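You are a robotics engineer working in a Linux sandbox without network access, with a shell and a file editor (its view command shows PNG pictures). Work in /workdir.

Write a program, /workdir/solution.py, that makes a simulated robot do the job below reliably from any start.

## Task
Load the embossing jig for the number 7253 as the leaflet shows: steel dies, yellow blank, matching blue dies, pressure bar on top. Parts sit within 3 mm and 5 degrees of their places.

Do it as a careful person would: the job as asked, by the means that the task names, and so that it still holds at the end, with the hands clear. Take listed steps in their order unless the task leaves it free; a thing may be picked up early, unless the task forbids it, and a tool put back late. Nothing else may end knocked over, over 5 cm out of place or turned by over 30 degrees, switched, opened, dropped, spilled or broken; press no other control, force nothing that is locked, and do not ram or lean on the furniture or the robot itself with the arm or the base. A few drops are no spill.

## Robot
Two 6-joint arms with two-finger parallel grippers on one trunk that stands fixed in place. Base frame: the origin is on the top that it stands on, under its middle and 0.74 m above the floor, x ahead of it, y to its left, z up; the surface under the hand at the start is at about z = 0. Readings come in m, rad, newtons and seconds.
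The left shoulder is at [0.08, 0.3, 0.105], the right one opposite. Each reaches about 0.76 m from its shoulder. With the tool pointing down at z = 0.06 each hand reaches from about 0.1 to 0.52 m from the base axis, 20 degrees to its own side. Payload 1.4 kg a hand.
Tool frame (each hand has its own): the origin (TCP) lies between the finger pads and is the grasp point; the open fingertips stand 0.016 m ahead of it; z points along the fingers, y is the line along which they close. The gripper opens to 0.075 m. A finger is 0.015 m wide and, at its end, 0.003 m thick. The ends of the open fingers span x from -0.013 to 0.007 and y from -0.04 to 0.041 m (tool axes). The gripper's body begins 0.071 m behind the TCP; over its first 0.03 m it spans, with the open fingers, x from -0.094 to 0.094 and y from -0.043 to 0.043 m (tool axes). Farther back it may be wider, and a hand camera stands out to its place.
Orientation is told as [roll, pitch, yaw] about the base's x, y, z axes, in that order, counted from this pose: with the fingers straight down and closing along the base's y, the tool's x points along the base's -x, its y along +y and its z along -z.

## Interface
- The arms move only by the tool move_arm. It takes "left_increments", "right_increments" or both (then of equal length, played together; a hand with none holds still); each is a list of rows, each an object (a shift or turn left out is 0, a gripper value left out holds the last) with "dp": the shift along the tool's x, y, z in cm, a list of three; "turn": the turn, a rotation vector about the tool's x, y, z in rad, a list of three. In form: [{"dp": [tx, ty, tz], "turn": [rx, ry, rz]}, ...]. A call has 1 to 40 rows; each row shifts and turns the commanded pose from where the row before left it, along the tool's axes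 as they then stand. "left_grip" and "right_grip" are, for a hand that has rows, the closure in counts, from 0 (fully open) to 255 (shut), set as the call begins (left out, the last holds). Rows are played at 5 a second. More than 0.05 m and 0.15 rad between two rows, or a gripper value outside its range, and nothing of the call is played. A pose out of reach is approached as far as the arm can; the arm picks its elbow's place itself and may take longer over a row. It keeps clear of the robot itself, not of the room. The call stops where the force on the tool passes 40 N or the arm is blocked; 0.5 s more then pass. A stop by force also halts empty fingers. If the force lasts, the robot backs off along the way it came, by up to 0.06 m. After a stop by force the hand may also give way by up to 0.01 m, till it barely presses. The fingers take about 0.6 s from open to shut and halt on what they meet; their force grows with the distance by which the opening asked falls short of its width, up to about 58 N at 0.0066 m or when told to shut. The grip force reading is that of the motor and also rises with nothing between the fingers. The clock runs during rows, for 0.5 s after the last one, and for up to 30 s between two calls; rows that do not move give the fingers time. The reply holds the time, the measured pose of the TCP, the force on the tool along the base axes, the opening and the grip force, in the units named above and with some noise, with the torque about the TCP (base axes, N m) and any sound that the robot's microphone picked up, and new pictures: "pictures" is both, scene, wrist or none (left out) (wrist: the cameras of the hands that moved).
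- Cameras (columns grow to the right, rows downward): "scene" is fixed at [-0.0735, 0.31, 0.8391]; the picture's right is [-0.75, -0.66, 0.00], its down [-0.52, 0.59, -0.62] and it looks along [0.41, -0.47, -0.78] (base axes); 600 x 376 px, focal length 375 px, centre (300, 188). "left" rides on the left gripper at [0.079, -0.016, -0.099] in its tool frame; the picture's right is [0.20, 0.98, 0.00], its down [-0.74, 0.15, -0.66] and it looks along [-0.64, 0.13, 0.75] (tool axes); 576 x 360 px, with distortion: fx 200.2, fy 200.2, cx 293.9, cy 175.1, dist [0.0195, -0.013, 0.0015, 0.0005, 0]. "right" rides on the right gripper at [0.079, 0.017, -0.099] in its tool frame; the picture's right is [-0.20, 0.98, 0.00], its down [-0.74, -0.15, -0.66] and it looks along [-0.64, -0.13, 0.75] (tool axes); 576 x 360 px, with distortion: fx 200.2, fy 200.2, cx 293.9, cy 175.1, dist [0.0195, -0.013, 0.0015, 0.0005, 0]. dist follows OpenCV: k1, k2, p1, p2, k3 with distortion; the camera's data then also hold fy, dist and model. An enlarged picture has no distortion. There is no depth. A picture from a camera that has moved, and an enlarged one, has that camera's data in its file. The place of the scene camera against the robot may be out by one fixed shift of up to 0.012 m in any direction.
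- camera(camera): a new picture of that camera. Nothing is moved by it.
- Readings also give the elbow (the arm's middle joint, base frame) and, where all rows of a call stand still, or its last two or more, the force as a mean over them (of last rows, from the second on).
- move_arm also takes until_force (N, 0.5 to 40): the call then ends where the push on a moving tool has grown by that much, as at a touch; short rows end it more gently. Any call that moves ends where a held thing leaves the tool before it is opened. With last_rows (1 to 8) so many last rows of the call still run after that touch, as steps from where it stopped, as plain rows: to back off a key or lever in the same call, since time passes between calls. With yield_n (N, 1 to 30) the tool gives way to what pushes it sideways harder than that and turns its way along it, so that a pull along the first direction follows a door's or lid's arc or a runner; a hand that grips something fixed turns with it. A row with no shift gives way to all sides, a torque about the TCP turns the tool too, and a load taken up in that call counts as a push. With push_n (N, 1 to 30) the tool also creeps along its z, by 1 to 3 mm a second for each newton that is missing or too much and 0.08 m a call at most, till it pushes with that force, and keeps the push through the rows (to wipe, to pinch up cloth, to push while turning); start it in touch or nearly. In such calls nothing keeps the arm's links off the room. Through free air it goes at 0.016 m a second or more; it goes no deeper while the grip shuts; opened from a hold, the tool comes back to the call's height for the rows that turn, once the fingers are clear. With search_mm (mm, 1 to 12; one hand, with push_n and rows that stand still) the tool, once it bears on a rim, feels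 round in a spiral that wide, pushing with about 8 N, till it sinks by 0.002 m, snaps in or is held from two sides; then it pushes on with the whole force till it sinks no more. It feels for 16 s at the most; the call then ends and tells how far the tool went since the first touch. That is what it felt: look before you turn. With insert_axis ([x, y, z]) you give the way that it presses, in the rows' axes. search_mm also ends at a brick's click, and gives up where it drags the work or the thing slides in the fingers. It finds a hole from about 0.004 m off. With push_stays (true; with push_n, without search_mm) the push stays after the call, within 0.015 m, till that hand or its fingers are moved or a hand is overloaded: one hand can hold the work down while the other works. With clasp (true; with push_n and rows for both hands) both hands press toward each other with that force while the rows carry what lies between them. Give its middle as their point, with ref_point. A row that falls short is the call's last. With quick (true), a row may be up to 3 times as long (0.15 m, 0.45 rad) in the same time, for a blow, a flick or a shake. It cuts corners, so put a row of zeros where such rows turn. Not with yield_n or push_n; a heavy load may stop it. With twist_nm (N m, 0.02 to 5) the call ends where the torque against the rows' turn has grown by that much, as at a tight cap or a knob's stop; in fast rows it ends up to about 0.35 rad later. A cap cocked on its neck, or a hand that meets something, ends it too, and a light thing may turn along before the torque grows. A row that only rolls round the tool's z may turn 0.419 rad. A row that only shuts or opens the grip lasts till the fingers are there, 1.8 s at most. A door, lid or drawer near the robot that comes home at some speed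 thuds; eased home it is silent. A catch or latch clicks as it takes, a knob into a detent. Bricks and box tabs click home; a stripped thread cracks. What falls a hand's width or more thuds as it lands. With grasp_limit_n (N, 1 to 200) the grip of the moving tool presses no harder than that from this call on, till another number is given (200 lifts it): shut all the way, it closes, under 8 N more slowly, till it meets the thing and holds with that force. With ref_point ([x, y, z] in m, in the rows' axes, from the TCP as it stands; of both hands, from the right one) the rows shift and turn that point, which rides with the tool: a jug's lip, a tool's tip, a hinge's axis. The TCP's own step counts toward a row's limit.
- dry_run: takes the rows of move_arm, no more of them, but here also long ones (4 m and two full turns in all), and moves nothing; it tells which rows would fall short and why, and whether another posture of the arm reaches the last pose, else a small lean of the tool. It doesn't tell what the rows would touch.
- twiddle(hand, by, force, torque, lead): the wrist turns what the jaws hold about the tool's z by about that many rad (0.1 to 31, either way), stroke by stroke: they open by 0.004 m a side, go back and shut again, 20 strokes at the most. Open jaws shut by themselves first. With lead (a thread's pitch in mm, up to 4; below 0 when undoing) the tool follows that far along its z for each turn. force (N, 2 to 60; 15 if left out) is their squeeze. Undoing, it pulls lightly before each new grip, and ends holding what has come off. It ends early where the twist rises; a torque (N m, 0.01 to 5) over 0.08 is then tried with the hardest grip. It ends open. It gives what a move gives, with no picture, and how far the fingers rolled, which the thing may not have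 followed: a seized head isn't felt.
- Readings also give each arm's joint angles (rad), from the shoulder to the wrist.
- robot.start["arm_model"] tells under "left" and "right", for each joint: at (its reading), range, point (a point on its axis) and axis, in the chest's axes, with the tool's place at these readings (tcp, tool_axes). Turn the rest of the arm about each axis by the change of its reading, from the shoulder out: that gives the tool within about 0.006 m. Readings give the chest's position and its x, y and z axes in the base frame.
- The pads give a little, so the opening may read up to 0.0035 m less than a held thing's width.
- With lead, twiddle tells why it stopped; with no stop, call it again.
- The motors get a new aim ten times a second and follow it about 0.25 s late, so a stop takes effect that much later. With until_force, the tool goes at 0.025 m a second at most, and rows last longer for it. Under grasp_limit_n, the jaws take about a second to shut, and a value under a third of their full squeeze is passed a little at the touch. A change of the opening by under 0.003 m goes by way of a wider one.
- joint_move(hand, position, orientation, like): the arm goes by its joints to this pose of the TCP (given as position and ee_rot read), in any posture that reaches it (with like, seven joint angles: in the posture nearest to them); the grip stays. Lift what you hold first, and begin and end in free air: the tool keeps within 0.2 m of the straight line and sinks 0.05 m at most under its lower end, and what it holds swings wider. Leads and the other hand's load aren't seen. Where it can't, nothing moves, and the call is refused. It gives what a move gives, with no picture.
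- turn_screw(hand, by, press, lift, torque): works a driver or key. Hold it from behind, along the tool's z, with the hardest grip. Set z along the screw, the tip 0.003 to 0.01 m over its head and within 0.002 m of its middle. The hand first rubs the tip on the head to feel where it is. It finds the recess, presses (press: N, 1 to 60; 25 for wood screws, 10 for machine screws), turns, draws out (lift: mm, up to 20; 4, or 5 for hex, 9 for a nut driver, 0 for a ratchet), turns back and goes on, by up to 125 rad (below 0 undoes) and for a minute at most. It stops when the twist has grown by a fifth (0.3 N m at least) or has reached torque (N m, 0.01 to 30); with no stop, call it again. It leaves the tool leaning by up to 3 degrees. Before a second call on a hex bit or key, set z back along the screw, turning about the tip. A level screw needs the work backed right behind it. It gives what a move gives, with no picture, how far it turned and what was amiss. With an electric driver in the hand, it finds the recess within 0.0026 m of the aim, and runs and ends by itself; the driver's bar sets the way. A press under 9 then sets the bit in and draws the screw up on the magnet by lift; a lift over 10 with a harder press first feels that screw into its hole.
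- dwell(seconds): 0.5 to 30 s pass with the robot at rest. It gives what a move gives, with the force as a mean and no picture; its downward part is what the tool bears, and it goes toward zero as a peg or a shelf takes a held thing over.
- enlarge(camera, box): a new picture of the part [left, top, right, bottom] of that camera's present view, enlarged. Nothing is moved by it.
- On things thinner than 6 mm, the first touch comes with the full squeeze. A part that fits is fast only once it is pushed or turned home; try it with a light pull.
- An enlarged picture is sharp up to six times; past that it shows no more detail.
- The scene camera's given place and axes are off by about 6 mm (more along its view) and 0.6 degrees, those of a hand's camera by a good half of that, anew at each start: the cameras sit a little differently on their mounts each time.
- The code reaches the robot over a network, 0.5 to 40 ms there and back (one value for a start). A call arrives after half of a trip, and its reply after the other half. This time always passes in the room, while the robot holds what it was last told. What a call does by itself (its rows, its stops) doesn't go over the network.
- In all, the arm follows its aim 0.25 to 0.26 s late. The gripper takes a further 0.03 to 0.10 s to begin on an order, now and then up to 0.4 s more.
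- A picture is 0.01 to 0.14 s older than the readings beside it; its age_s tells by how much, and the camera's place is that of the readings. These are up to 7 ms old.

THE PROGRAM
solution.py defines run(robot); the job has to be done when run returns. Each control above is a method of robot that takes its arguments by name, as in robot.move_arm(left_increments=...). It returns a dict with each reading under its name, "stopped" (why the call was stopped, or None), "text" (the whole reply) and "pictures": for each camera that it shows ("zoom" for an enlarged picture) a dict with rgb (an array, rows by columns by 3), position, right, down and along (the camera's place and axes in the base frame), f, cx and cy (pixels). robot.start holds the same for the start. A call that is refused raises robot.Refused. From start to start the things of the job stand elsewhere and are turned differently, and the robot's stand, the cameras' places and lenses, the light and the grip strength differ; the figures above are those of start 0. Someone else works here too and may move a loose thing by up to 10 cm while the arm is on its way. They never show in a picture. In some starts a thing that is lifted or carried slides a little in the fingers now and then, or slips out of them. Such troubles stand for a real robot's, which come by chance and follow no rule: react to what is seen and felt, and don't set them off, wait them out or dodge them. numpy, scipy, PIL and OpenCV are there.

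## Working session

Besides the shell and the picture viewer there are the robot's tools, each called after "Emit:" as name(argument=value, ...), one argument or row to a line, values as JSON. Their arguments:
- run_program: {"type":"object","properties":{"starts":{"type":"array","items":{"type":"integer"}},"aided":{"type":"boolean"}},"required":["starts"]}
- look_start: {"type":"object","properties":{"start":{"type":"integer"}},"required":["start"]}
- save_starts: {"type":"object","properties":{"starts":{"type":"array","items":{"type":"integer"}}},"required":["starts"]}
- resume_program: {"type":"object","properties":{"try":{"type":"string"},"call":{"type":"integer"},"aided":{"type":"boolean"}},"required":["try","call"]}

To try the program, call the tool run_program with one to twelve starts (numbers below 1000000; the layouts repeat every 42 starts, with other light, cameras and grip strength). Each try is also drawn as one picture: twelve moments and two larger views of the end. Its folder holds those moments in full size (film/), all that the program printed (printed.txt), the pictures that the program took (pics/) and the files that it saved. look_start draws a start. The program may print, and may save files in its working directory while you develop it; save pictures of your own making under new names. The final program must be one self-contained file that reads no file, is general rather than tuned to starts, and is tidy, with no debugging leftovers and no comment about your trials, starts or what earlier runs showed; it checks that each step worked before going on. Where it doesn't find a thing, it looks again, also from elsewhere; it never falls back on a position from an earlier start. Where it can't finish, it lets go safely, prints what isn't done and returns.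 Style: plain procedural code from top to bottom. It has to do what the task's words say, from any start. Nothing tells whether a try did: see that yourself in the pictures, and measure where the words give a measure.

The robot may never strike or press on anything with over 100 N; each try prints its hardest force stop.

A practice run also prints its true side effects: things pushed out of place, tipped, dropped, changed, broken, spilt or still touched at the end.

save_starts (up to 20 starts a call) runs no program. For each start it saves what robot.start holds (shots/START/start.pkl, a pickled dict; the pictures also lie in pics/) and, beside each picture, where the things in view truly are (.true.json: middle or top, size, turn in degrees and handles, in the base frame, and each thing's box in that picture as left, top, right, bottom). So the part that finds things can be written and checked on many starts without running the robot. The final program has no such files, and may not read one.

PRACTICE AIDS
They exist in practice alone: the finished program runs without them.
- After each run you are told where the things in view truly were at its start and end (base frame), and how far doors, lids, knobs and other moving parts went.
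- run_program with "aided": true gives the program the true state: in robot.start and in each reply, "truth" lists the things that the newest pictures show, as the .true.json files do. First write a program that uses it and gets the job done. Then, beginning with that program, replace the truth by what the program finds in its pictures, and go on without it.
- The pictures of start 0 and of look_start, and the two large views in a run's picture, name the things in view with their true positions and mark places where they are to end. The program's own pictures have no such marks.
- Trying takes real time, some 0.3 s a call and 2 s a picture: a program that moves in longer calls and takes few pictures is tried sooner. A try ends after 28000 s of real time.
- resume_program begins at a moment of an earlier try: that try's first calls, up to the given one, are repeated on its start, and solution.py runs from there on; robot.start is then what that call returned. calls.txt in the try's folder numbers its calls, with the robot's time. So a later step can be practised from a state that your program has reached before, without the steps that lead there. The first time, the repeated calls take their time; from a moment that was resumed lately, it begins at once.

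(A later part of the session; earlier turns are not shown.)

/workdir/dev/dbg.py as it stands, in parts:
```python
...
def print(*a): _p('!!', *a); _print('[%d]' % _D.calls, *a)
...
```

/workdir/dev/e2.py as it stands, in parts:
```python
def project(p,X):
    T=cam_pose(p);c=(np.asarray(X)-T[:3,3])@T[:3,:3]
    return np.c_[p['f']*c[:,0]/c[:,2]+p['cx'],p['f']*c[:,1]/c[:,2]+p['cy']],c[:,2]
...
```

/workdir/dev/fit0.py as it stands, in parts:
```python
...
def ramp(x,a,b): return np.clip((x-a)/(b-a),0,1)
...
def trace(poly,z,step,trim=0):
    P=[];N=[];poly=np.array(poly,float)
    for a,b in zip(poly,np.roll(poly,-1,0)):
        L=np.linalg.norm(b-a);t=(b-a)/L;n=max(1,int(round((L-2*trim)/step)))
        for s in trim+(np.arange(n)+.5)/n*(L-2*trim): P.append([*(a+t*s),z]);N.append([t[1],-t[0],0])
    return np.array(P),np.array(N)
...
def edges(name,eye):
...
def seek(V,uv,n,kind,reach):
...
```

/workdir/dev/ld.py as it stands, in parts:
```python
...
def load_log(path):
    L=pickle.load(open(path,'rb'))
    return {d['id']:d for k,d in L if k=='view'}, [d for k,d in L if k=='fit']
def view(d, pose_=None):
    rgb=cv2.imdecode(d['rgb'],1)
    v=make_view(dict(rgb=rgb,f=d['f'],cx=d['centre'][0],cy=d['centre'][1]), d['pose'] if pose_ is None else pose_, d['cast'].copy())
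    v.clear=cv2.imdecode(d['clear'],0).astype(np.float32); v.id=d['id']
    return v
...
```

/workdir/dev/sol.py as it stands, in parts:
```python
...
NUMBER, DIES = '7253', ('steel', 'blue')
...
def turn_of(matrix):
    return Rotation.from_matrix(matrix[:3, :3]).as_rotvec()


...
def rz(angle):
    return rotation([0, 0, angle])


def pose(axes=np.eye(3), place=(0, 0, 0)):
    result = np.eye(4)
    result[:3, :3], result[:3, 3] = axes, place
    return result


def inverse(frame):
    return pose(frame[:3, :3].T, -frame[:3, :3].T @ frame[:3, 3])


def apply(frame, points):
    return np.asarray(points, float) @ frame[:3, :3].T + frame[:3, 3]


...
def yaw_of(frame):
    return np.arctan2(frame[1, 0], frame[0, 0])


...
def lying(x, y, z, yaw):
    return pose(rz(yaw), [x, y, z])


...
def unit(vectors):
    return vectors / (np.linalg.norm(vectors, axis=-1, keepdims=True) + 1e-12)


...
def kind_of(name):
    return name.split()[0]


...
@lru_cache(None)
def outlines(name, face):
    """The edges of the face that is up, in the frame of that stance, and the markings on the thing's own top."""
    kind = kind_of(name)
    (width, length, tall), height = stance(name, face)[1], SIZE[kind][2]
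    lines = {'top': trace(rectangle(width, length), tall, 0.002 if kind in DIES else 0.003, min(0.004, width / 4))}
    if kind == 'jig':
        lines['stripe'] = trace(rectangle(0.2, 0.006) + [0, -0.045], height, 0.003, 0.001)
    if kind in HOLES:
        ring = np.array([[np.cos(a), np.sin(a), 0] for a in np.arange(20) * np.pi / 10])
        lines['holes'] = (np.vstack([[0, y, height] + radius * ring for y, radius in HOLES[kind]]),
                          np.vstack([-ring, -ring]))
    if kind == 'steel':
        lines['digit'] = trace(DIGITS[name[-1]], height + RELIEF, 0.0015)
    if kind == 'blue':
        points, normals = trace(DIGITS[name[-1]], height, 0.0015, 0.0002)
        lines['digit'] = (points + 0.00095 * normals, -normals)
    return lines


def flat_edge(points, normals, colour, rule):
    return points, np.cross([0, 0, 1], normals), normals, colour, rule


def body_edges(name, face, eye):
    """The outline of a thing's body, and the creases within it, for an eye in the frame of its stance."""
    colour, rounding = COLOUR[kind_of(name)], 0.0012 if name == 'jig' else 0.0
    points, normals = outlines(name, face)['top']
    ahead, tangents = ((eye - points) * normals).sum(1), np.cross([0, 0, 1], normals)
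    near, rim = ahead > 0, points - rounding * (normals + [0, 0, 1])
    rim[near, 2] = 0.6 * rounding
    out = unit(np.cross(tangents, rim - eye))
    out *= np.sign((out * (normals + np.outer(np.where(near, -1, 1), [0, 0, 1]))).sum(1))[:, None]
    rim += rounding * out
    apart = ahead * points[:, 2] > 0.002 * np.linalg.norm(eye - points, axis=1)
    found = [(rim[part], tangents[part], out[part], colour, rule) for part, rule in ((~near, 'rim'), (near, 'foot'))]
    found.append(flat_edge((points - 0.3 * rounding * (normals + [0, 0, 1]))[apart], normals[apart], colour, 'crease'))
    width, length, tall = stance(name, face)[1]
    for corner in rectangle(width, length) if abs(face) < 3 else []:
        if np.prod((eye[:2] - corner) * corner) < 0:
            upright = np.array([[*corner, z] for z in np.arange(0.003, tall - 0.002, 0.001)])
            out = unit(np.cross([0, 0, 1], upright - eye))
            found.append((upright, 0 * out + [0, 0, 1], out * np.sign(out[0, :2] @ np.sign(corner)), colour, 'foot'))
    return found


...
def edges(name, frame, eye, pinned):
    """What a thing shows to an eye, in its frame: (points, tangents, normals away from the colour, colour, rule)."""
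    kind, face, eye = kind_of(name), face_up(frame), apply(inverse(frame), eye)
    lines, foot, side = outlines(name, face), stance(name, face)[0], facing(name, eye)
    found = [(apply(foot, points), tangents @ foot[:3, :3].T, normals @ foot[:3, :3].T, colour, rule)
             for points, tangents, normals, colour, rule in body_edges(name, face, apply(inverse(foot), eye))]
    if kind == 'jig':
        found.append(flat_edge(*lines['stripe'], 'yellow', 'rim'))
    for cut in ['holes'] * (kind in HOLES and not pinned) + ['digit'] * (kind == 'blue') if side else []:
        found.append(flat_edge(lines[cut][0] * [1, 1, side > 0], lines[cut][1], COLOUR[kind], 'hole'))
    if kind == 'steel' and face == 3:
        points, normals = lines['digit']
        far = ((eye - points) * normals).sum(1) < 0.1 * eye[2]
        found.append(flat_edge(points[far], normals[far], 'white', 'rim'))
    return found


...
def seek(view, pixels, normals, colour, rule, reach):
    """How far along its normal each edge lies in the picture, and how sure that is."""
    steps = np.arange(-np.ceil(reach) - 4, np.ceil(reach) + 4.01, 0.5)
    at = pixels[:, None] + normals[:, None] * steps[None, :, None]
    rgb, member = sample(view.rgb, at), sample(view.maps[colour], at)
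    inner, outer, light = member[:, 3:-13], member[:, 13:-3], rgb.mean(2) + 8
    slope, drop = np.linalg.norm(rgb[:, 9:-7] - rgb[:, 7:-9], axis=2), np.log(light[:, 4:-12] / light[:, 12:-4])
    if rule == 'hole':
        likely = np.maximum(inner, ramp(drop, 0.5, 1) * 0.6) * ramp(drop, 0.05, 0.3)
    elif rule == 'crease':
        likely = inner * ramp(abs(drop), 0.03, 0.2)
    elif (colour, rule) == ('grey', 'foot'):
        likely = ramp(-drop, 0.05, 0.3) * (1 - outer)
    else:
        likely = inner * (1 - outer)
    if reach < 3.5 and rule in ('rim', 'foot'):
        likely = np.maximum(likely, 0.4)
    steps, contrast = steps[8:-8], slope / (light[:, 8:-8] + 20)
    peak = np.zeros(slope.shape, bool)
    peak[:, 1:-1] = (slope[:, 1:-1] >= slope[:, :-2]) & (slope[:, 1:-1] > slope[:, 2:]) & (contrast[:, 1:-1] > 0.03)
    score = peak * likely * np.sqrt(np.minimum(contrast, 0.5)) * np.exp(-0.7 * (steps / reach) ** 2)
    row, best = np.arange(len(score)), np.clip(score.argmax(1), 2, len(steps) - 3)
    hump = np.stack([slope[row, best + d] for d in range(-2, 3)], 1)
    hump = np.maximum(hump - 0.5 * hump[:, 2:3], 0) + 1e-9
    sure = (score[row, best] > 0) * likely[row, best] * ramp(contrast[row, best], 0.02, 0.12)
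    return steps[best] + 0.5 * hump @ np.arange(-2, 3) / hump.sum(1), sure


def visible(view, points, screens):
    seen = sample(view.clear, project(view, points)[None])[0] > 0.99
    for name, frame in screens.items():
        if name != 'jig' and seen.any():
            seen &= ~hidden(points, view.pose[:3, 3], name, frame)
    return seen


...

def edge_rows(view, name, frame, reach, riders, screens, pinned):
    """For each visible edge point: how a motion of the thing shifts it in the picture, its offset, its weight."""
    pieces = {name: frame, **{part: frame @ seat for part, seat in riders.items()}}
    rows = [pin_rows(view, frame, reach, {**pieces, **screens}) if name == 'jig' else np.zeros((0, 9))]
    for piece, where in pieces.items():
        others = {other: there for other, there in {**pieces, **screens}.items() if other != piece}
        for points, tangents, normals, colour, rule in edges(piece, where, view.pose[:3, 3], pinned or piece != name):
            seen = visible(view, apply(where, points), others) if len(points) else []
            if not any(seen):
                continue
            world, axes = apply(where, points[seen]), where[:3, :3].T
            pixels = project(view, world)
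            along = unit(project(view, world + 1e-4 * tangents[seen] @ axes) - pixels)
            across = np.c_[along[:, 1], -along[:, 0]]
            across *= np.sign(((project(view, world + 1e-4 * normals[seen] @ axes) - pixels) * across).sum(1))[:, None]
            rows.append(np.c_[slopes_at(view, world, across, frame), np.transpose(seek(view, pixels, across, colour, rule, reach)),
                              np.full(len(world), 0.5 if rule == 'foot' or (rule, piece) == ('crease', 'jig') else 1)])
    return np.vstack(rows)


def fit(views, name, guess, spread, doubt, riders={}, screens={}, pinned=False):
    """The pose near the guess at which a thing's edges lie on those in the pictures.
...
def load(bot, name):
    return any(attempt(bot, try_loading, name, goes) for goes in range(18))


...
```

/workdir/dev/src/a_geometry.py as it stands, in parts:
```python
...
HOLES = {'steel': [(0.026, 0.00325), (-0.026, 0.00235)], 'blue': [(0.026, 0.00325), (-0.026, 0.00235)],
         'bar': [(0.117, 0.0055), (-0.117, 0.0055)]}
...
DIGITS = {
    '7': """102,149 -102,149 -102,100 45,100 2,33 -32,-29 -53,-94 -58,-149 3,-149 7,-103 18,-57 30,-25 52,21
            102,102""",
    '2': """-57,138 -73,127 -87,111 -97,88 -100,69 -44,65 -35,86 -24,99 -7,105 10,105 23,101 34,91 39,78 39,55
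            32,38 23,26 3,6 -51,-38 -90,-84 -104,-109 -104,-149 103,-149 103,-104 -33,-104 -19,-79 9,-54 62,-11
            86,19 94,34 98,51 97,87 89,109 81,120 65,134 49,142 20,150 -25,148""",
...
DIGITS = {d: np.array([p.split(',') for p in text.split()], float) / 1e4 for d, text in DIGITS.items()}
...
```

```bash
cd /workdir/dev; ls -la ../runs/02[018]*/log.pkl | awk '{print $5,$9}'; sed -i "s#^for r in sorted(glob.glob.*#for r in [p[:-8] for p in sorted(glob.glob('../runs/02[018]_*/log.pkl'))]:#" z14.py; python z14.py
```

```text
24586788 ../runs/020_start0/log.pkl
26899744 ../runs/020_start1/log.pkl
31026112 ../runs/020_start17/log.pkl
27811864 ../runs/020_start2/log.pkl
24589270 ../runs/020_start3/log.pkl
34415311 ../runs/020_start5/log.pkl
11565346 ../runs/020_start7/log.pkl
27420371 ../runs/021_start10/log.pkl
15651465 ../runs/021_start11/log.pkl
22443373 ../runs/021_start15/log.pkl
29935504 ../runs/021_start16/log.pkl
27215214 ../runs/021_start17/log.pkl
28863715 ../runs/021_start20/log.pkl
12016935 ../runs/021_start21/log.pkl
22474296 ../runs/021_start4/log.pkl
27485114 ../runs/021_start5/log.pkl
23125602 ../runs/021_start7/log.pkl
30054195 ../runs/028_start11/log.pkl
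24476949 ../runs/028_start12/log.pkl
26314108 ../runs/028_start17/log.pkl
26551505 ../runs/028_start20/log.pkl
10996020 ../runs/028_start21/log.pkl
30906905 ../runs/028_start25/log.pkl
21798555 ../runs/028_start27/log.pkl
6778455 ../runs/028_start28/log.pkl
22577939 ../runs/028_start6/log.pkl
24639147 ../runs/028_start8/log.pkl
020_start0: s7L(-0.4 -0.6 0.4 e67 n2) s2L(0.1 -0.5 -0.4 e60 n2) s5R(0.2 0.6 0.9 e119 n0) s3R(-0.2 0.7 -0.0 e129 n0) b7R(-0.7 -0.1 1.1 e97 n0) b2R(-0.0 0.9 0.7 e108 n0) b5R(0.1 -0.1 1.0 e119 n0) b3R(-0.4 0.1 1.0 e127 n0) 
020_start1: s7L(-0.7 -0.7 -0.9 e81 n1) s2L(-0.5 -0.3 -0.2 e73 n0) s5L(-0.4 -0.7 -0.8 e62 n2) s3R(-0.3 0.4 0.3 e94 n0) b7R(0.1 0.8 0.4 e66 n0) b2R(-0.2 0.5 0.1 e79 n0) b5R(-0.2 0.1 0.3 e94 n0) b3R(-0.1 0.0 0.1 e96 n0) 
020_start17: s7L(-0.1 -1.3 -0.1 e94 n0) s2L(0.0 -0.4 0.6 e102 n0) s5L(0.9 0.3 0.4 e107 n0) s3L(0.5 0.4 1.0 e110 n0) 
020_start2: s7L(-0.5 -0.6 0.4 e72 n0) s2L(-0.2 -1.3 -1.0 e70 n8) s5R(-0.4 0.1 -0.2 e73 n0) s3L(-0.0 -1.1 -0.6 e45 n3) b7R(-0.6 1.0 0.6 e56 n0) b2R(-0.6 0.4 0.7 e74 n0) b5R(-0.2 0.6 0.2 e74 n0) b3R(-0.4 0.3 1.0 e85 n0) 
020_start3: s7L(-0.7 -0.1 0.8 e80 n0) s2R(-0.0 -0.2 0.2 e98 n0) s5L(0.3 -2.5 -1.5 e81 n0) s3L(0.2 0.4 -0.2 e65 n0) b7R(-0.1 0.3 0.9 e90 n0) b2R(-0.2 0.0 0.4 e97 n0) b5L(-0.0 -0.0 0.1 e81 n0) b3R(0.3 -0.4 0.5 e85 n0) 
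020_start5: s7L(0.3 0.2 0.7 e81 n0) s2L(-0.3 -1.4 -1.3 e68 n4) s5R(0.0 -0.1 0.4 e71 n0) s3L(-0.1 -2.1 -1.4 e37 n7) b7L(0.1 0.5 1.1 e83 n0) 
020_start7: s7R(0.2 -0.4 -0.8 e104 n1) s2L(0.0 0.1 -0.1 e60 n0) s5R(0.7 -1.0 -1.2 e116 n0) 
021_start10: s7L(0.2 -0.6 0.4 e119 n0) s2L(1.0 -1.0 -0.3 e111 n0) s5L(0.5 -0.4 0.9 e112 n0) s3L(0.9 -0.3 0.8 e111 n0) b2L(0.7 0.1 -0.9 e113 n0) b3L(0.4 -0.5 0.4 e110 n0) 
021_start11: s7L(-0.2 -1.0 0.6 e82 n1) s2L(0.0 -1.4 -0.8 e75 n0) 
021_start15: s7L(-0.7 -0.6 0.4 e45 n0) s2R(-0.2 -1.0 -0.1 e107 n1) s5R(-0.1 0.3 -0.6 e123 n1) s3R(0.3 -1.5 -0.1 e124 n0) b7R(-0.5 0.9 -0.2 e101 n0) b3R(-0.1 0.1 1.0 e131 n0) 
021_start16: s7R(-0.2 -1.0 -0.3 e112 n0) s2R(0.2 -0.7 -0.7 e90 n2) s5R(0.3 -1.3 0.4 e109 n0) s3R(0.4 -0.4 -0.9 e80 n0) b7R(0.1 0.3 0.2 e92 n0) b2R(0.0 0.2 0.7 e89 n0) b5R(-0.5 -0.1 0.1 e86 n1) b3R(0.1 0.5 0.2 e81 n0) 
021_start17: s7L(-0.3 -1.5 -0.0 e101 n0) s2L(0.6 -0.5 0.1 e104 n1) s5L(0.0 0.3 0.6 e109 n0) s3L(0.3 0.4 0.6 e113 n0) b7L(-0.3 -1.3 -0.4 e95 n0) b3L(0.6 0.6 -0.2 e112 n0) 
021_start20: s7L(0.2 -0.3 0.8 e84 n0) s2R(0.1 -1.1 -0.3 e83 n0) s5R(0.3 -0.1 0.1 e85 n0) s3L(0.3 -0.9 -0.7 e46 n1) b7L(-0.1 0.4 0.3 e74 n0) b2R(0.3 0.3 -0.4 e74 n0) b5R(0.3 0.6 0.6 e75 n0) 
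021_start21: 
021_start4: s7R(-0.5 -0.5 0.6 e139 n0) s2R(0.2 0.2 0.6 e121 n0) s5R(-0.1 -0.5 0.3 e120 n0) s3R(0.1 -0.7 0.1 e118 n0) b7R(-0.5 0.4 -0.3 e120 n0) b2R(0.0 0.4 0.5 e121 n0) b5R(0.8 -0.1 0.5 e128 n0) b3R(-0.2 -0.4 0.2 e137 n1) 
021_start5: s7L(-0.5 -0.5 -0.3 e71 n3) s2L(-0.3 -1.6 -1.3 e69 n3) s5R(0.7 -0.6 -0.4 e71 n0) s3R(-0.5 -1.3 -0.8 e57 n0) b7L(-0.1 0.4 0.5 e83 n1) b2R(0.2 0.1 0.2 e73 n0) b5R(0.6 0.0 0.7 e73 n0) 
021_start7: s7R(0.3 -0.5 -0.7 e104 n1) s2L(-0.1 -0.4 -0.3 e60 n0) s5R(0.2 -1.4 -1.7 e117 n3) s3R(0.1 -1.4 -0.9 e121 n0) b7R(0.0 0.3 -0.5 e104 n0) b5R(0.1 0.2 0.5 e116 n1) b3R(0.5 -0.2 1.0 e114 n0) 
028_start11: s7L(-0.7 -0.7 0.5 e80 n0) s2L(-0.4 -0.6 0.1 e75 n0) s5L(0.1 -0.7 0.2 e80 n1) s3L(0.4 0.4 0.6 e65 n0) b7L(0.1 -1.6 -0.5 e105 n1) b2L(0.1 -0.2 -0.4 e74 n0) b5L(-0.6 0.2 0.9 e78 n0) b3L(-0.1 0.3 0.6 e67 n1) 
028_start12: s7L(-0.2 -0.1 0.2 e76 n1) s2L(-0.2 -1.0 -0.6 e73 n3) s5L(0.2 -0.6 -0.1 e54 n0) s3L(0.6 -0.8 0.2 e46 n0) b7R(-0.4 1.3 0.7 e57 n0) b2R(-0.9 0.8 1.3 e73 n0) b5R(0.5 -0.3 0.6 e74 n0) b3L(0.3 0.5 0.3 e46 n1) 
028_start17: s7L(-0.5 -0.9 -0.3 e103 n1) s2L(-0.1 0.0 0.2 e102 n0) s5L(0.6 0.6 0.1 e107 n0) s3L(0.6 0.7 0.2 e110 n0) b7L(-0.1 -0.9 -1.2 e94 n0) b2L(0.2 -0.2 0.3 e94 n6) b3L(0.4 0.2 -0.3 e109 n0) 
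028_start20: s7L(-0.1 0.4 0.8 e74 n1) s2L(-0.5 -1.2 -0.8 e70 n1) s5R(0.3 0.1 -0.5 e75 n0) s3L(-0.1 0.2 0.0 e46 n0) b7R(-0.7 0.2 0.2 e69 n0) b2R(-0.2 0.3 0.2 e72 n1) b5R(-0.2 0.5 0.5 e75 n1) b3R(0.2 -0.0 0.6 e85 n0) 
028_start21: 
028_start25: s7L(-0.2 -0.4 -0.5 e72 n0) s2L(-0.4 -1.8 -1.3 e71 n8) s5L(-0.1 -0.3 -0.2 e53 n1) s3L(-0.2 -1.0 -0.7 e40 n10) b7L(-0.1 0.1 0.9 e73 n0) b2L(-0.1 0.7 1.2 e72 n0) 
028_start27: s7L(-0.4 -0.7 0.8 e110 n0) s5L(-0.4 0.3 -0.2 e95 n0) s3L(-0.1 0.8 0.5 e83 n0) b7L(-0.3 -0.0 1.4 e112 n0) b2L(-0.4 -0.1 0.4 e104 n0) b5L(-0.0 1.2 1.3 e95 n0) b3L(-0.3 -0.3 1.1 e105 n0) 
028_start28: s7L(-0.9 -1.2 -0.6 e56 n0) 
028_start6: s7R(-0.3 -0.0 0.2 e98 n0) s2R(-0.4 -0.4 0.2 e103 n0) s5R(0.6 -0.8 -0.1 e86 n0) s3L(-0.0 0.4 0.5 e75 n0) b7R(-0.3 0.7 0.1 e87 n0) b2R(-0.3 -0.5 -0.0 e93 n0) b3R(0.3 0.6 0.6 e100 n0) 
028_start8: s7L(0.1 -0.4 1.0 e52 n0) s2R(-0.4 -0.2 0.0 e80 n0) s5L(-0.3 1.2 2.4 e40 n0) s3R(-0.1 0.8 0.7 e93 n0) b7R(-0.3 0.4 0.6 e82 n1) b2R(-0.6 0.7 0.5 e79 n0) b5R(-0.4 0.5 0.1 e87 n0) b3R(-0.2 0.4 -0.0 e93 n0) 
steel [-0.  -0.5 -0.1] [0.4 0.7 0.7] [65 14  4  5  1  0  0  1  2  0  1]
blue [-0.1  0.2  0.4] [0.4 0.5 0.5] [57 10  0  0  0  0  1]
0 50 9 [4 2 0 1 0 0 0 1 0 0 1]
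50 65 11 [8 1 2]
65 90 68 [49 12  1  3  1  0  0  0  2]
90 120 60 [50  7  1  1  0  0  1]
120 180 13 [11  2]
```

```bash
cd /workdir/dev; cat > z15.py <<'EOF'
from ld import *
import glob
data=[]
for r in [p[:-8] for p in sorted(glob.glob('../runs/02[018]_*/log.pkl'))]:
    V,F=load_log(r+'/log.pkl'); jig=None; per={}
    for f in F:
        if f['name']=='jig' and f['by']=='see_work': 
            if jig is None or jig['views']!=f['views'] or f['quality']>jig['quality']: jig=f
        if f['by']=='see_held' and jig is not None and f['views'][0]==jig['views'][0] and kind_of(f['name']) in DIES:
            d=V[f['views'][0]]; t=d['truth']; t=t.get('things') if isinstance(t,dict) else t
            if not t or f['quality']<0.5: continue
            J=inverse(jig['poses'][0])@jig['pose']; C=inverse(f['poses'][0])@f['pose']; T=inverse(J)@C
            tj=[x for x in t if x['name']=='embossing jig']
            td=[x for x in t if x['name']==('steel die' if f['name'][0]=='s' else 'nylon die')]
            if not tj or not td: continue
            TJ=lying(*tj[0]['centre'][:2],0.005,np.radians(tj[0]['yaw']))
            if np.cos(yaw_of(TJ)-yaw_of(jig['pose']))<0: TJ=TJ@pose(rz(np.pi))
            h=0.008 if f['name'][0]=='s' else 0.007
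            c=apply(T,[0,0,h]); ct=min([apply(inverse(TJ),x['centre']) for x in td],key=lambda p:np.linalg.norm(p-c))
            if np.linalg.norm(ct-c)>0.006 or not 0.047<T[2,3]<0.07: continue
            dd={k:v for k,v in d.items() if k!='truth'}
            per.setdefault(f['name'],{})[d['id']]=dict(run=r[8:],d=dd,f=f,true=apply(J,ct),h=h,J=J)
    for n,a in per.items(): data+=list(a.values())[:2]
pickle.dump(data,open('held.pkl','wb')); print(len(data))
EOF
python z15.py; cat > z16.py <<'EOF'
from ld import *
import sol,sys
data=pickle.load(open('held.pkl','rb'))
def evaluate(kind,tag='',verbose=False):
    E=[]
    for e in data:
        f=e['f']
        if kind_of(f['name'])!=kind: continue
        if 'v' not in e: e['v']=view(e['d'],f['poses'][0])
        v=e['v']; r=sol.fit([v],f['name'],f['guess'],f['spread'],f['doubt'])
        c=apply(inverse(v.pose)@r.pose,[0,0,e['h']]); err=c-e['true']; ray=unit(c)
        E.append((1000*err@ray,r.quality,np.degrees(turn_of(inverse(e['J'])@inverse(v.pose)@r.pose)[0])))
        if verbose: print(e['run'],e['d']['id'],f['name'],'%.1f q%.2f'%E[-1][:2])
    E=np.array(E); print('%-30s n%d depth mean %.2f std %.2f  >1.8: %d  worst %s q%.2f'%(tag,len(E),E[:,0].mean(),E[:,0].std(),(abs(E[:,0])>1.8).sum(),np.sort(E[:,0])[[0,1,-2,-1]],E[:,1].mean()),flush=True)
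    return E
if __name__=='__main__':
    evaluate('steel','base'); evaluate('blue','base')
EOF
time python z16.py
```

```text
344
base                           n188 depth mean 0.40 std 0.99  >1.8: 18  worst [-2.7 -2.6  2.9  2.9] q0.81
base                           n156 depth mean -0.37 std 0.65  >1.8: 0  worst [-1.7 -1.6  1.6  1.7] q0.67
real	0m14.310s
user	0m11.270s
sys	0m3.118s
```

```bash
cd /workdir/dev; cat > z17.py <<'EOF'
from z16 import *
import inspect
SRC={n:inspect.getsource(getattr(sol,n)) for n in ('body_edges','edges','seek','edge_rows','fit')}
SRC['outlines']=inspect.getsource(sol.outlines.__wrapped__)
def variant(tag,*subs,kinds=('steel',)):
    src=dict(SRC)
    for a,b in zip(subs[::2],subs[1::2]):
        assert any(a in s for s in src.values()),a
        src={n:s.replace(a,b) for n,s in src.items()}
    for s in src.values(): exec(s,sol.__dict__)
    return [evaluate(k,tag+' '+k) for k in kinds]
NOCREASE=("    found.append(flat_edge((points - 0.3","    if name == 'jig' or kind_of(name) not in DIES: found.append(flat_edge((points - 0.3")
def ROUND(r): return ("0.0012 if name == 'jig' else 0.0","0.0012 if name == 'jig' else %g"%r)
FOOT=("likely = ramp(-drop, 0.05, 0.3) * (1 - outer)","likely = np.maximum(ramp(-drop, 0.05, 0.3), 0.6) * (1 - outer)")
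def HOLEZ(z): return ("[0, y, height] + radius * ring","[0, y, height - %g] + radius * ring"%z)
NOHOLES=("['holes'] * (kind in HOLES and not pinned)","[]")
if __name__=='__main__':
    variant('base'); variant('nocrease',*NOCREASE); variant('round.4',*ROUND(.0004)); variant('round.8',*ROUND(.0008)); variant('foot',*FOOT)
    variant('holez.3',*HOLEZ(.0003)); variant('noholes',*NOHOLES); variant('nocrease foot',*NOCREASE,*FOOT); variant('nocrease foot holez',*NOCREASE,*FOOT,*HOLEZ(.0003))
EOF
time python z17.py
```

```text
base steel                     n188 depth mean 0.40 std 0.99  >1.8: 18  worst [-2.7 -2.6  2.9  2.9] q0.81
nocrease steel                 n188 depth mean -0.14 std 0.82  >1.8: 8  worst [-2.7 -2.6  2.3  2.9] q0.83
round.4 steel                  n188 depth mean 0.06 std 1.12  >1.8: 20  worst [-2.6 -2.4  3.   3.2] q0.79
round.8 steel                  n188 depth mean -0.14 std 1.29  >1.8: 34  worst [-2.7 -2.5  3.2  3.4] q0.77
foot steel                     n188 depth mean 0.34 std 0.99  >1.8: 18  worst [-2.7 -2.6  2.9  3. ] q0.81
holez.3 steel                  n188 depth mean 0.56 std 1.04  >1.8: 26  worst [-2.8 -2.7  2.9  3.7] q0.79
noholes steel                  n188 depth mean 0.51 std 0.93  >1.8: 17  worst [-2.1 -2.   3.3  3.7] q0.91
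nocrease foot steel            n188 depth mean -0.16 std 0.83  >1.8: 7  worst [-2.7 -2.6  2.1  2.9] q0.83
nocrease foot holez steel      n188 depth mean 0.01 std 0.91  >1.8: 9  worst [-2.8 -2.7  2.6  2.6] q0.80
real	0m31.211s
user	0m29.321s
sys	0m1.757s
```

```bash
cd /workdir/dev; cat > z18.py <<'EOF'
from z17 import *
kind=sys.argv[1]
variant('nocrease noholes',*NOCREASE,*NOHOLES,kinds=())
poses=[]
for e in data:
    f=e['f']
    if kind_of(f['name'])!=kind: continue
    v=e['v']=view(e['d'],f['poses'][0]); r=sol.fit([v],f['name'],f['guess'],f['spread'],f['doubt']); poses.append((e,r.pose))
variant('base',kinds=())
R={}
for e,T in poses:
    v=e['v']; name=e['f']['name']; eye=apply(inverse(T),v.pose[:3,3]); sy=np.sign(eye[1]); sx=np.sign(eye[0])
    for k,(points,tangents,normals,colour,rule) in enumerate(sol.edges(name,T,v.pose[:3,3],False)):
        if not len(points): continue
        seen=visible(v,apply(T,points),{})
        if not seen.any(): continue
        points,tangents,normals=points[seen],tangents[seen],normals[seen]
        world,axes=apply(T,points),T[:3,:3].T; px=project(v,world)
        along=unit(project(v,world+1e-4*tangents@axes)-px); across=np.c_[along[:,1],-along[:,0]]
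        across*=np.sign(((project(v,world+1e-4*normals@axes)-px)*across).sum(1))[:,None]
        off,sure=sol.seek(v,px,across,colour,rule,3.0); mm=off*np.linalg.norm(world-v.pose[:3,3],axis=1)/v.f*1000
        for p,t,n,o,s in zip(points,tangents,normals,mm,sure):
            if s<0.2: continue
            if k==3: key=('hole','near' if p[1]*sy>0 else 'far',int(np.round(np.degrees(np.arctan2(-n[0]*sx,-n[1]*sy))/45))%8*45)
            elif k==4: key=('digit',int(np.round(np.degrees(np.arctan2(n[0]*sx,n[1]*sy))/90))%4*90)
            else: key=(rule,'end' if abs(t[0])>0.9 else 'side%+d'%(np.sign(p[0])*sx))
            R.setdefault(key,{}).setdefault(id(e),[]).append(o)
for k in sorted(R,key=str):
    a=np.array([np.median(x) for x in R[k].values()]); print(k,len(a),'mean %.2f std %.2f'%(np.mean(a),a.std()))
EOF
python z18.py steel
```

```text
('crease', 'end') 182 mean -0.18 std 0.19
('digit', 180) 188 mean -0.03 std 0.03
('digit', 270) 188 mean 0.04 std 0.08
('digit', 90) 186 mean 0.12 std 0.11
('foot', 'end') 179 mean -0.18 std 0.21
('foot', 'side+1') 138 mean -0.11 std 0.15
('hole', 'far', 0) 187 mean 0.29 std 0.31
('hole', 'far', 135) 188 mean 0.04 std 0.31
('hole', 'far', 180) 188 mean -0.02 std 0.31
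('hole', 'far', 225) 188 mean -0.03 std 0.27
('hole', 'far', 270) 188 mean 0.10 std 0.10
('hole', 'far', 315) 188 mean 0.26 std 0.27
('hole', 'far', 45) 188 mean 0.29 std 0.25
('hole', 'far', 90) 188 mean 0.21 std 0.13
('hole', 'near', 0) 107 mean 0.02 std 0.39
('hole', 'near', 135) 184 mean -0.07 std 0.27
('hole', 'near', 180) 183 mean -0.04 std 0.31
('hole', 'near', 225) 186 mean -0.07 std 0.24
('hole', 'near', 270) 186 mean 0.09 std 0.15
('hole', 'near', 315) 132 mean 0.10 std 0.36
('hole', 'near', 45) 145 mean 0.14 std 0.34
('hole', 'near', 90) 186 mean 0.12 std 0.14
('rim', 'end') 188 mean 0.03 std 0.04
('rim', 'side+1') 50 mean -0.01 std 0.15
('rim', 'side-1') 188 mean 0.01 std 0.04
```

```bash
cd /workdir/dev; sed -i "s/variant('nocrease noholes',\*NOCREASE,\*NOHOLES,kinds=())/variant('nocrease',*NOCREASE,kinds=())/" z18.py; python z18.py steel | awk '{printf "%s | ", $0} NR%2==0{print ""}'; echo; python z18.py blue | awk '{printf "%s | ", $0} NR%2==0{print ""}'; cat > z19.py <<'EOF'
from z17 import *
def FOOTZ(z): return ("rim[near, 2] = 0.6 * rounding","rim[near, 2] = 0.6 * rounding + %g * (kind_of(name) in DIES)"%z)
def HOLER(r): return ("+ radius * ring for","+ (radius - %g) * ring for"%r)
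def FOOTW(w): return ("0.5 if rule == 'foot' or","%g if rule == 'foot' else 0.5 if"%w)
def WIDTH(a): return ("for width in (0.6, 0.4, 0.3, 0.2, 0.2)","for width in (0.6, 0.4, %g, %g, %g)"%(max(a,.3),a,a))
if __name__=='__main__':
  K=('steel','blue')
  variant('nc',*NOCREASE,kinds=K)
  variant('nc footz.3',*NOCREASE,*FOOTZ(.0003),kinds=K)
  variant('nc holer.1',*NOCREASE,*HOLER(.0001),kinds=K)
  variant('nc holer-.1',*NOCREASE,*HOLER(-.0001),kinds=K)
  variant('nc footw1.5',*NOCREASE,*FOOTW(1.5),kinds=K)
  variant('nc width.4',*NOCREASE,*WIDTH(.4),kinds=K)
  variant('nc width.7',*NOCREASE,*WIDTH(.7),kinds=K)
  variant('width.7',*WIDTH(.7),kinds=K)
EOF
python z19.py
```

```text
('crease', 'end') 186 mean -0.19 std 0.27 | ('digit', 180) 188 mean -0.06 std 0.13 | 
('digit', 270) 188 mean 0.02 std 0.09 | ('digit', 90) 188 mean 0.09 std 0.10 | 
('foot', 'end') 188 mean -0.20 std 0.30 | ('foot', 'side+1') 135 mean -0.12 std 0.12 | 
('hole', 'far', 0) 187 mean 0.27 std 0.28 | ('hole', 'far', 135) 188 mean 0.05 std 0.31 | 
('hole', 'far', 180) 188 mean 0.00 std 0.29 | ('hole', 'far', 225) 188 mean -0.02 std 0.25 | 
('hole', 'far', 270) 188 mean 0.09 std 0.09 | ('hole', 'far', 315) 188 mean 0.24 std 0.25 | 
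('hole', 'far', 45) 188 mean 0.27 std 0.22 | ('hole', 'far', 90) 188 mean 0.20 std 0.12 | 
('hole', 'near', 0) 147 mean 0.18 std 0.22 | ('hole', 'near', 135) 188 mean -0.06 std 0.15 | 
('hole', 'near', 180) 187 mean -0.05 std 0.17 | ('hole', 'near', 225) 188 mean -0.07 std 0.16 | 
('hole', 'near', 270) 188 mean 0.07 std 0.11 | ('hole', 'near', 315) 165 mean 0.18 std 0.22 | 
('hole', 'near', 45) 170 mean 0.18 std 0.23 | ('hole', 'near', 90) 188 mean 0.10 std 0.13 | 
('rim', 'end') 188 mean 0.02 std 0.04 | ('rim', 'side+1') 53 mean -0.03 std 0.12 | 
('rim', 'side-1') 188 mean 0.01 std 0.04 | 
('crease', 'end') 152 mean -0.21 std 0.29 | ('digit', 0) 154 mean -0.10 std 0.23 | 
('digit', 180) 156 mean -0.08 std 0.17 | ('digit', 270) 156 mean -0.12 std 0.10 | 
('digit', 90) 156 mean -0.25 std 0.13 | ('foot', 'end') 156 mean -0.14 std 0.22 | 
('foot', 'side+1') 102 mean -0.08 std 0.13 | ('hole', 'far', 0) 154 mean 0.17 std 0.27 | 
('hole', 'far', 135) 153 mean 0.10 std 0.28 | ('hole', 'far', 180) 153 mean 0.03 std 0.28 | 
('hole', 'far', 225) 155 mean 0.01 std 0.25 | ('hole', 'far', 270) 156 mean 0.08 std 0.11 | 
('hole', 'far', 315) 154 mean 0.13 std 0.24 | ('hole', 'far', 45) 154 mean 0.19 std 0.22 | 
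('hole', 'far', 90) 156 mean 0.21 std 0.12 | ('hole', 'near', 0) 112 mean 0.14 std 0.22 | 
('hole', 'near', 135) 156 mean -0.02 std 0.15 | ('hole', 'near', 180) 155 mean -0.03 std 0.21 | 
('hole', 'near', 225) 155 mean -0.04 std 0.14 | ('hole', 'near', 270) 156 mean 0.10 std 0.11 | 
('hole', 'near', 315) 123 mean 0.14 std 0.22 | ('hole', 'near', 45) 122 mean 0.18 std 0.22 | 
('hole', 'near', 90) 155 mean 0.14 std 0.13 | ('rim', 'end') 154 mean -0.03 std 0.14 | 
('rim', 'side+1') 54 mean -0.03 std 0.10 | ('rim', 'side-1') 156 mean -0.01 std 0.04 | 
nc steel                       n188 depth mean -0.14 std 0.82  >1.8: 8  worst [-2.7 -2.6  2.3  2.9] q0.83
nc blue                        n156 depth mean -0.43 std 0.65  >1.8: 1  worst [-1.7 -1.7  1.5  2.2] q0.66
nc footz.3 steel               n188 depth mean -0.13 std 0.80  >1.8: 7  worst [-2.7 -2.6  2.2  2.3] q0.83
nc footz.3 blue                n156 depth mean -0.47 std 0.69  >1.8: 6  worst [-2.2 -2.1  1.5  2. ] q0.66
nc holer.1 steel               n188 depth mean -0.13 std 0.89  >1.8: 9  worst [-2.6 -2.6  2.   2.8] q0.83
nc holer.1 blue                n156 depth mean -0.38 std 0.73  >1.8: 5  worst [-2.  -1.9  1.7  2.2] q0.67
nc holer-.1 steel              n188 depth mean 0.02 std 0.83  >1.8: 8  worst [-2.3 -2.2  2.8  3. ] q0.81
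nc holer-.1 blue               n156 depth mean -0.33 std 0.67  >1.8: 2  worst [-2.7 -1.7  1.7  2.2] q0.64
nc footw1.5 steel              n188 depth mean 0.33 std 1.01  >1.8: 19  worst [-2.7 -2.6  2.7  3. ] q0.82
nc footw1.5 blue               n156 depth mean 0.01 std 0.93  >1.8: 11  worst [-2.7 -2.6  2.2  2.2] q0.69
nc width.4 steel               n188 depth mean -0.03 std 0.82  >1.8: 8  worst [-2.8 -2.7  2.   2.9] q0.84
nc width.4 blue                n156 depth mean -0.40 std 0.61  >1.8: 1  worst [-1.9 -1.7  1.5  1.7] q0.68
nc width.7 steel               n188 depth mean 0.07 std 0.78  >1.8: 5  worst [-2.6 -2.5  1.9  2.5] q0.85
nc width.7 blue                n156 depth mean -0.37 std 0.64  >1.8: 1  worst [-2.1 -1.6  1.6  1.6] q0.70
width.7 steel                  n188 depth mean 0.46 std 0.90  >1.8: 14  worst [-2.6 -2.5  3.1  3.4] q0.84
width.7 blue                   n156 depth mean -0.25 std 0.64  >1.8: 0  worst [-1.5 -1.4  1.6  1.6] q0.69
```

```bash
cd /workdir/dev; cat > z20.py <<'EOF'
from z19 import *
kind=sys.argv[1]
variant('x',*NOCREASE,*WIDTH(.7),kinds=())
poses=[]
for e in data:
    f=e['f']
    if kind_of(f['name'])!=kind: continue
    v=e['v']=view(e['d'],f['poses'][0]); r=sol.fit([v],f['name'],f['guess'],f['spread'],f['doubt']); poses.append((e,r.pose))
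variant('base',kinds=())
R={}
for e,T in poses:
    v=e['v']; name=e['f']['name']; eye=apply(inverse(T),v.pose[:3,3]); sy=np.sign(eye[1]); sx=np.sign(eye[0]); o={}
    for k,(points,tangents,normals,colour,rule) in enumerate(sol.edges(name,T,v.pose[:3,3],False)):
        if not len(points): continue
        seen=visible(v,apply(T,points),{})
        if not seen.any(): continue
        points,tangents,normals=points[seen],tangents[seen],normals[seen]
        world,axes=apply(T,points),T[:3,:3].T; px=project(v,world)
        along=unit(project(v,world+1e-4*tangents@axes)-px); across=np.c_[along[:,1],-along[:,0]]
        across*=np.sign(((project(v,world+1e-4*normals@axes)-px)*across).sum(1))[:,None]
        off,sure=sol.seek(v,px,across,colour,rule,4.0)
        J=np.stack([((project(v,world+1e-4*axes[i])-px)*across).sum(1)*10 for i in (0,1)],1)  # px per mm
        def solve(m,grow=True):
            m=m&(sure>0.2)
            if m.sum()<4: return [np.nan]*3
            A=np.c_[J,(J*normals[:,:2]).sum(1)][m]
            return np.linalg.solve(A.T@A+np.diag([1e-3,1e-3,1e-3 if grow else 1e6]),A.T@off[m])
        if k==3: o['h+']=solve(points[:,1]>0); o['h-']=solve(points[:,1]<0)
        if k==4: o['dig']=solve(points[:,1]<1,kind=='blue')
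        if k<3:
            m=(abs(tangents[:,0])>0.9)&(sure>0.2)
            o[rule]=[np.median(off[m]/J[m,1]) if m.any() else np.nan]
    c=apply(inverse(v.pose)@T,[0,0,e['h']]); o['err']=[1000*(c-e['true'])@unit(c)]
    R.setdefault((sy,name[-1]),[]).append(np.concatenate([o.get(k,[np.nan]) for k in ('h+','h-','dig','rim','foot','crease','err')]))
np.set_printoptions(precision=2)
print('hole+ x y r | hole- x y r | digit x y r | rim foot crease (y) | err')
for k in sorted(R):
    a=np.array(R[k]); print(k,len(a),np.nanmean(a,0)); print('        std',np.nanstd(a,0))
EOF
python z20.py steel 2>/dev/null; python z20.py blue 2>/dev/null
```

```text
hole+ x y r | hole- x y r | digit x y r | rim foot crease (y) | err
(np.float64(-1.0), '2') 26 [-0.04  0.57  0.15 -0.05  0.39  0.16  0.02 -0.1   0.   -0.03 -0.08 -0.    0.58]
        std [0.06 0.13 0.06 0.06 0.17 0.03 0.06 0.06 0.   0.07 0.15 0.25 0.56]
(np.float64(-1.0), '3') 28 [ 0.01  0.55  0.15 -0.06  0.54  0.18  0.07 -0.18  0.   -0.07  0.    0.06  0.47]
        std [0.05 0.09 0.07 0.08 0.28 0.06 0.05 0.15 0.   0.07 0.17 0.32 0.92]
(np.float64(-1.0), '5') 26 [ 0.01  0.6   0.14  0.    0.62  0.18  0.01 -0.11  0.   -0.03  0.15  0.17  0.05]
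        std [0.08 0.1  0.06 0.06 0.26 0.08 0.05 0.06 0.   0.03 0.25 0.32 0.43]
(np.float64(-1.0), '7') 30 [-0.04  0.54  0.16  0.02  0.24  0.16 -0.04 -0.36  0.    0.01 -0.11 -0.1   0.05]
        std [0.06 0.15 0.05 0.03 0.13 0.04 0.04 0.31 0.   0.08 0.13 0.28 0.41]
(np.float64(1.0), '2') 22 [ 0.01  0.06  0.    0.01  0.28  0.19 -0.04 -0.17  0.   -0.06 -0.44 -0.38 -0.16]
        std [0.03 0.07 0.04 0.1  0.08 0.06 0.03 0.08 0.   0.06 0.18 0.07 0.56]
(np.float64(1.0), '3') 16 [-0.01  0.03  0.01  0.    0.24  0.19  0.02  0.03  0.   -0.1  -0.52 -0.42 -0.29]
        std [0.02 0.03 0.03 0.11 0.06 0.05 0.03 0.05 0.   0.08 0.13 0.06 0.58]
(np.float64(1.0), '5') 20 [-0.01  0.06  0.   -0.    0.25  0.18  0.04 -0.02  0.   -0.08 -0.39 -0.41 -0.67]
        std [0.03 0.04 0.03 0.11 0.06 0.06 0.08 0.07 0.   0.06 0.28 0.04 1.14]
(np.float64(1.0), '7') 20 [ 0.01  0.03  0.01  0.04  0.23  0.19 -0.03 -0.01  0.   -0.13 -0.51 -0.44  0.22]
        std [0.03 0.05 0.04 0.08 0.06 0.06 0.06 0.15 0.   0.08 0.12 0.11 0.66]
hole+ x y r | hole- x y r | digit x y r | rim foot crease (y) | err
(np.float64(-1.0), '2') 22 [-0.02  0.41  0.15 -0.02  0.62  0.25  0.01 -0.16 -0.03 -0.12  0.07  0.27 -0.36]
        std [0.05 0.19 0.14 0.09 0.16 0.07 0.08 0.11 0.11 0.49 0.05 0.13 0.38]
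(np.float64(-1.0), '3') 20 [ 0.06  0.32  0.15  0.02  0.45  0.21  0.09 -0.2  -0.05 -0.15 -0.    0.08 -0.42]
        std [0.04 0.19 0.11 0.06 0.12 0.07 0.07 0.11 0.12 0.09 0.06 0.16 0.31]
(np.float64(-1.0), '5') 22 [ 0.05  0.31  0.13  0.03  0.34  0.14  0.08 -0.27 -0.09 -0.1  -0.05  0.01 -0.62]
        std [0.06 0.16 0.14 0.04 0.18 0.08 0.06 0.09 0.14 0.07 0.08 0.28 0.41]
(np.float64(-1.0), '7') 28 [ 0.02  0.32  0.13  0.03  0.26  0.2  -0.05 -0.2  -0.12 -0.11 -0.09 -0.06 -0.65]
        std [0.08 0.14 0.09 0.05 0.15 0.1  0.08 0.15 0.1  0.05 0.06 0.26 0.47]
(np.float64(1.0), '2') 18 [ 0.03  0.1   0.05 -0.03  0.3   0.18  0.02 -0.16 -0.05 -0.08 -0.24 -0.43  0.13]
        std [0.04 0.08 0.05 0.06 0.07 0.05 0.11 0.14 0.11 0.09 0.11 0.04 0.56]
(np.float64(1.0), '3') 16 [ 0.03  0.14  0.04  0.06  0.37  0.18  0.07 -0.06 -0.06  0.01 -0.31 -0.42 -0.35]
        std [0.03 0.09 0.04 0.06 0.06 0.05 0.07 0.13 0.1  0.08 0.15 0.1  0.66]
(np.float64(1.0), '5') 16 [ 0.02  0.14  0.04  0.02  0.39  0.19  0.08 -0.1  -0.07  0.07 -0.41 -0.5  -0.68]
        std [0.02 0.06 0.03 0.12 0.12 0.06 0.08 0.14 0.1  0.16 0.18 0.11 0.44]
(np.float64(1.0), '7') 14 [ 0.    0.13  0.04 -0.06  0.31  0.18  0.04 -0.04 -0.08 -0.07 -0.34 -0.43  0.29]
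        std [0.05 0.04 0.03 0.07 0.06 0.05 0.11 0.11 0.08 0.07 0.17 0.07 1.12]
```

```bash
cd /workdir/dev; cat > z21.py <<'EOF'
from z19 import *
def HOLEY(y): return ("[0, y, height","[0, y + %g, height"%y)
def DIGY(y): return ("trace(DIGITS[name[-1]],","trace(DIGITS[name[-1]] + [0, %g],"%y)
def CREASE(i): return ("(points - 0.3 * rounding * (normals + [0, 0, 1]))","(points - (0.3 * rounding + %g * (kind_of(name) in DIES)) * (normals + [0, 0, 1]))"%i)
if __name__=='__main__':
  K=('steel','blue')
  variant('y.35',*HOLEY(.00035),kinds=K)
  variant('nc y.35',*NOCREASE,*HOLEY(.00035),kinds=K)
  variant('nc y.5',*NOCREASE,*HOLEY(.0005),kinds=K)
  variant('nc y.35 r.12',*NOCREASE,*HOLER(.00012),*HOLEY(.00035),kinds=K)
  variant('nc y.35 r.12 z-.2',*NOCREASE,*HOLER(.00012),*HOLEZ(-.0002),*HOLEY(.00035),kinds=K) if 0 else None
  variant('nc y.45 r.12 d-.1 w.5 f.3',*NOCREASE,*HOLER(.00012),*HOLEY(.00045),*DIGY(-.0001),*WIDTH(.5),*FOOTZ(.0003),kinds=K)
  variant('y.45 r.12 d-.1 w.5 f.3 c.2',*CREASE(.00015),*HOLER(.00012),*HOLEY(.00045),*DIGY(-.0001),*WIDTH(.5),*FOOTZ(.0003),kinds=K)
EOF
python z21.py
```

```text
y.35 steel                     n188 depth mean 0.57 std 0.87  >1.8: 14  worst [-1.8 -1.8  2.8  3.3] q0.90
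y.35 blue                      n156 depth mean -0.19 std 0.66  >1.8: 1  worst [-1.4 -1.4  1.6  3.9] q0.75
nc y.35 steel                  n188 depth mean 0.32 std 0.75  >1.8: 5  worst [-1.8 -1.8  2.3  2.6] q0.91
nc y.35 blue                   n156 depth mean -0.18 std 0.60  >1.8: 0  worst [-1.6 -1.5  1.6  1.7] q0.74
nc y.5 steel                   n188 depth mean 0.40 std 0.68  >1.8: 4  worst [-1.3 -1.2  1.9  2. ] q0.93
nc y.5 blue                    n156 depth mean -0.16 std 0.55  >1.8: 0  worst [-1.6 -1.4  1.5  1.5] q0.75
nc y.35 r.12 steel             n188 depth mean 0.20 std 0.73  >1.8: 6  worst [-2.1 -2.   2.3  2.6] q0.93
nc y.35 r.12 blue              n156 depth mean -0.29 std 0.58  >1.8: 0  worst [-1.6 -1.5  1.6  1.6] q0.75
nc y.45 r.12 d-.1 w.5 f.3 steel n188 depth mean 0.04 std 0.64  >1.8: 0  worst [-1.5 -1.4  1.4  1.7] q0.96
nc y.45 r.12 d-.1 w.5 f.3 blue n156 depth mean -0.54 std 0.54  >1.8: 0  worst [-1.8 -1.6  1.1  1.1] q0.78
y.45 r.12 d-.1 w.5 f.3 c.2 steel n188 depth mean 0.16 std 0.77  >1.8: 4  worst [-1.8 -1.4  2.4  2.6] q0.94
y.45 r.12 d-.1 w.5 f.3 c.2 blue n156 depth mean -0.55 std 0.54  >1.8: 1  worst [-1.8 -1.8  1.   1.1] q0.78
```

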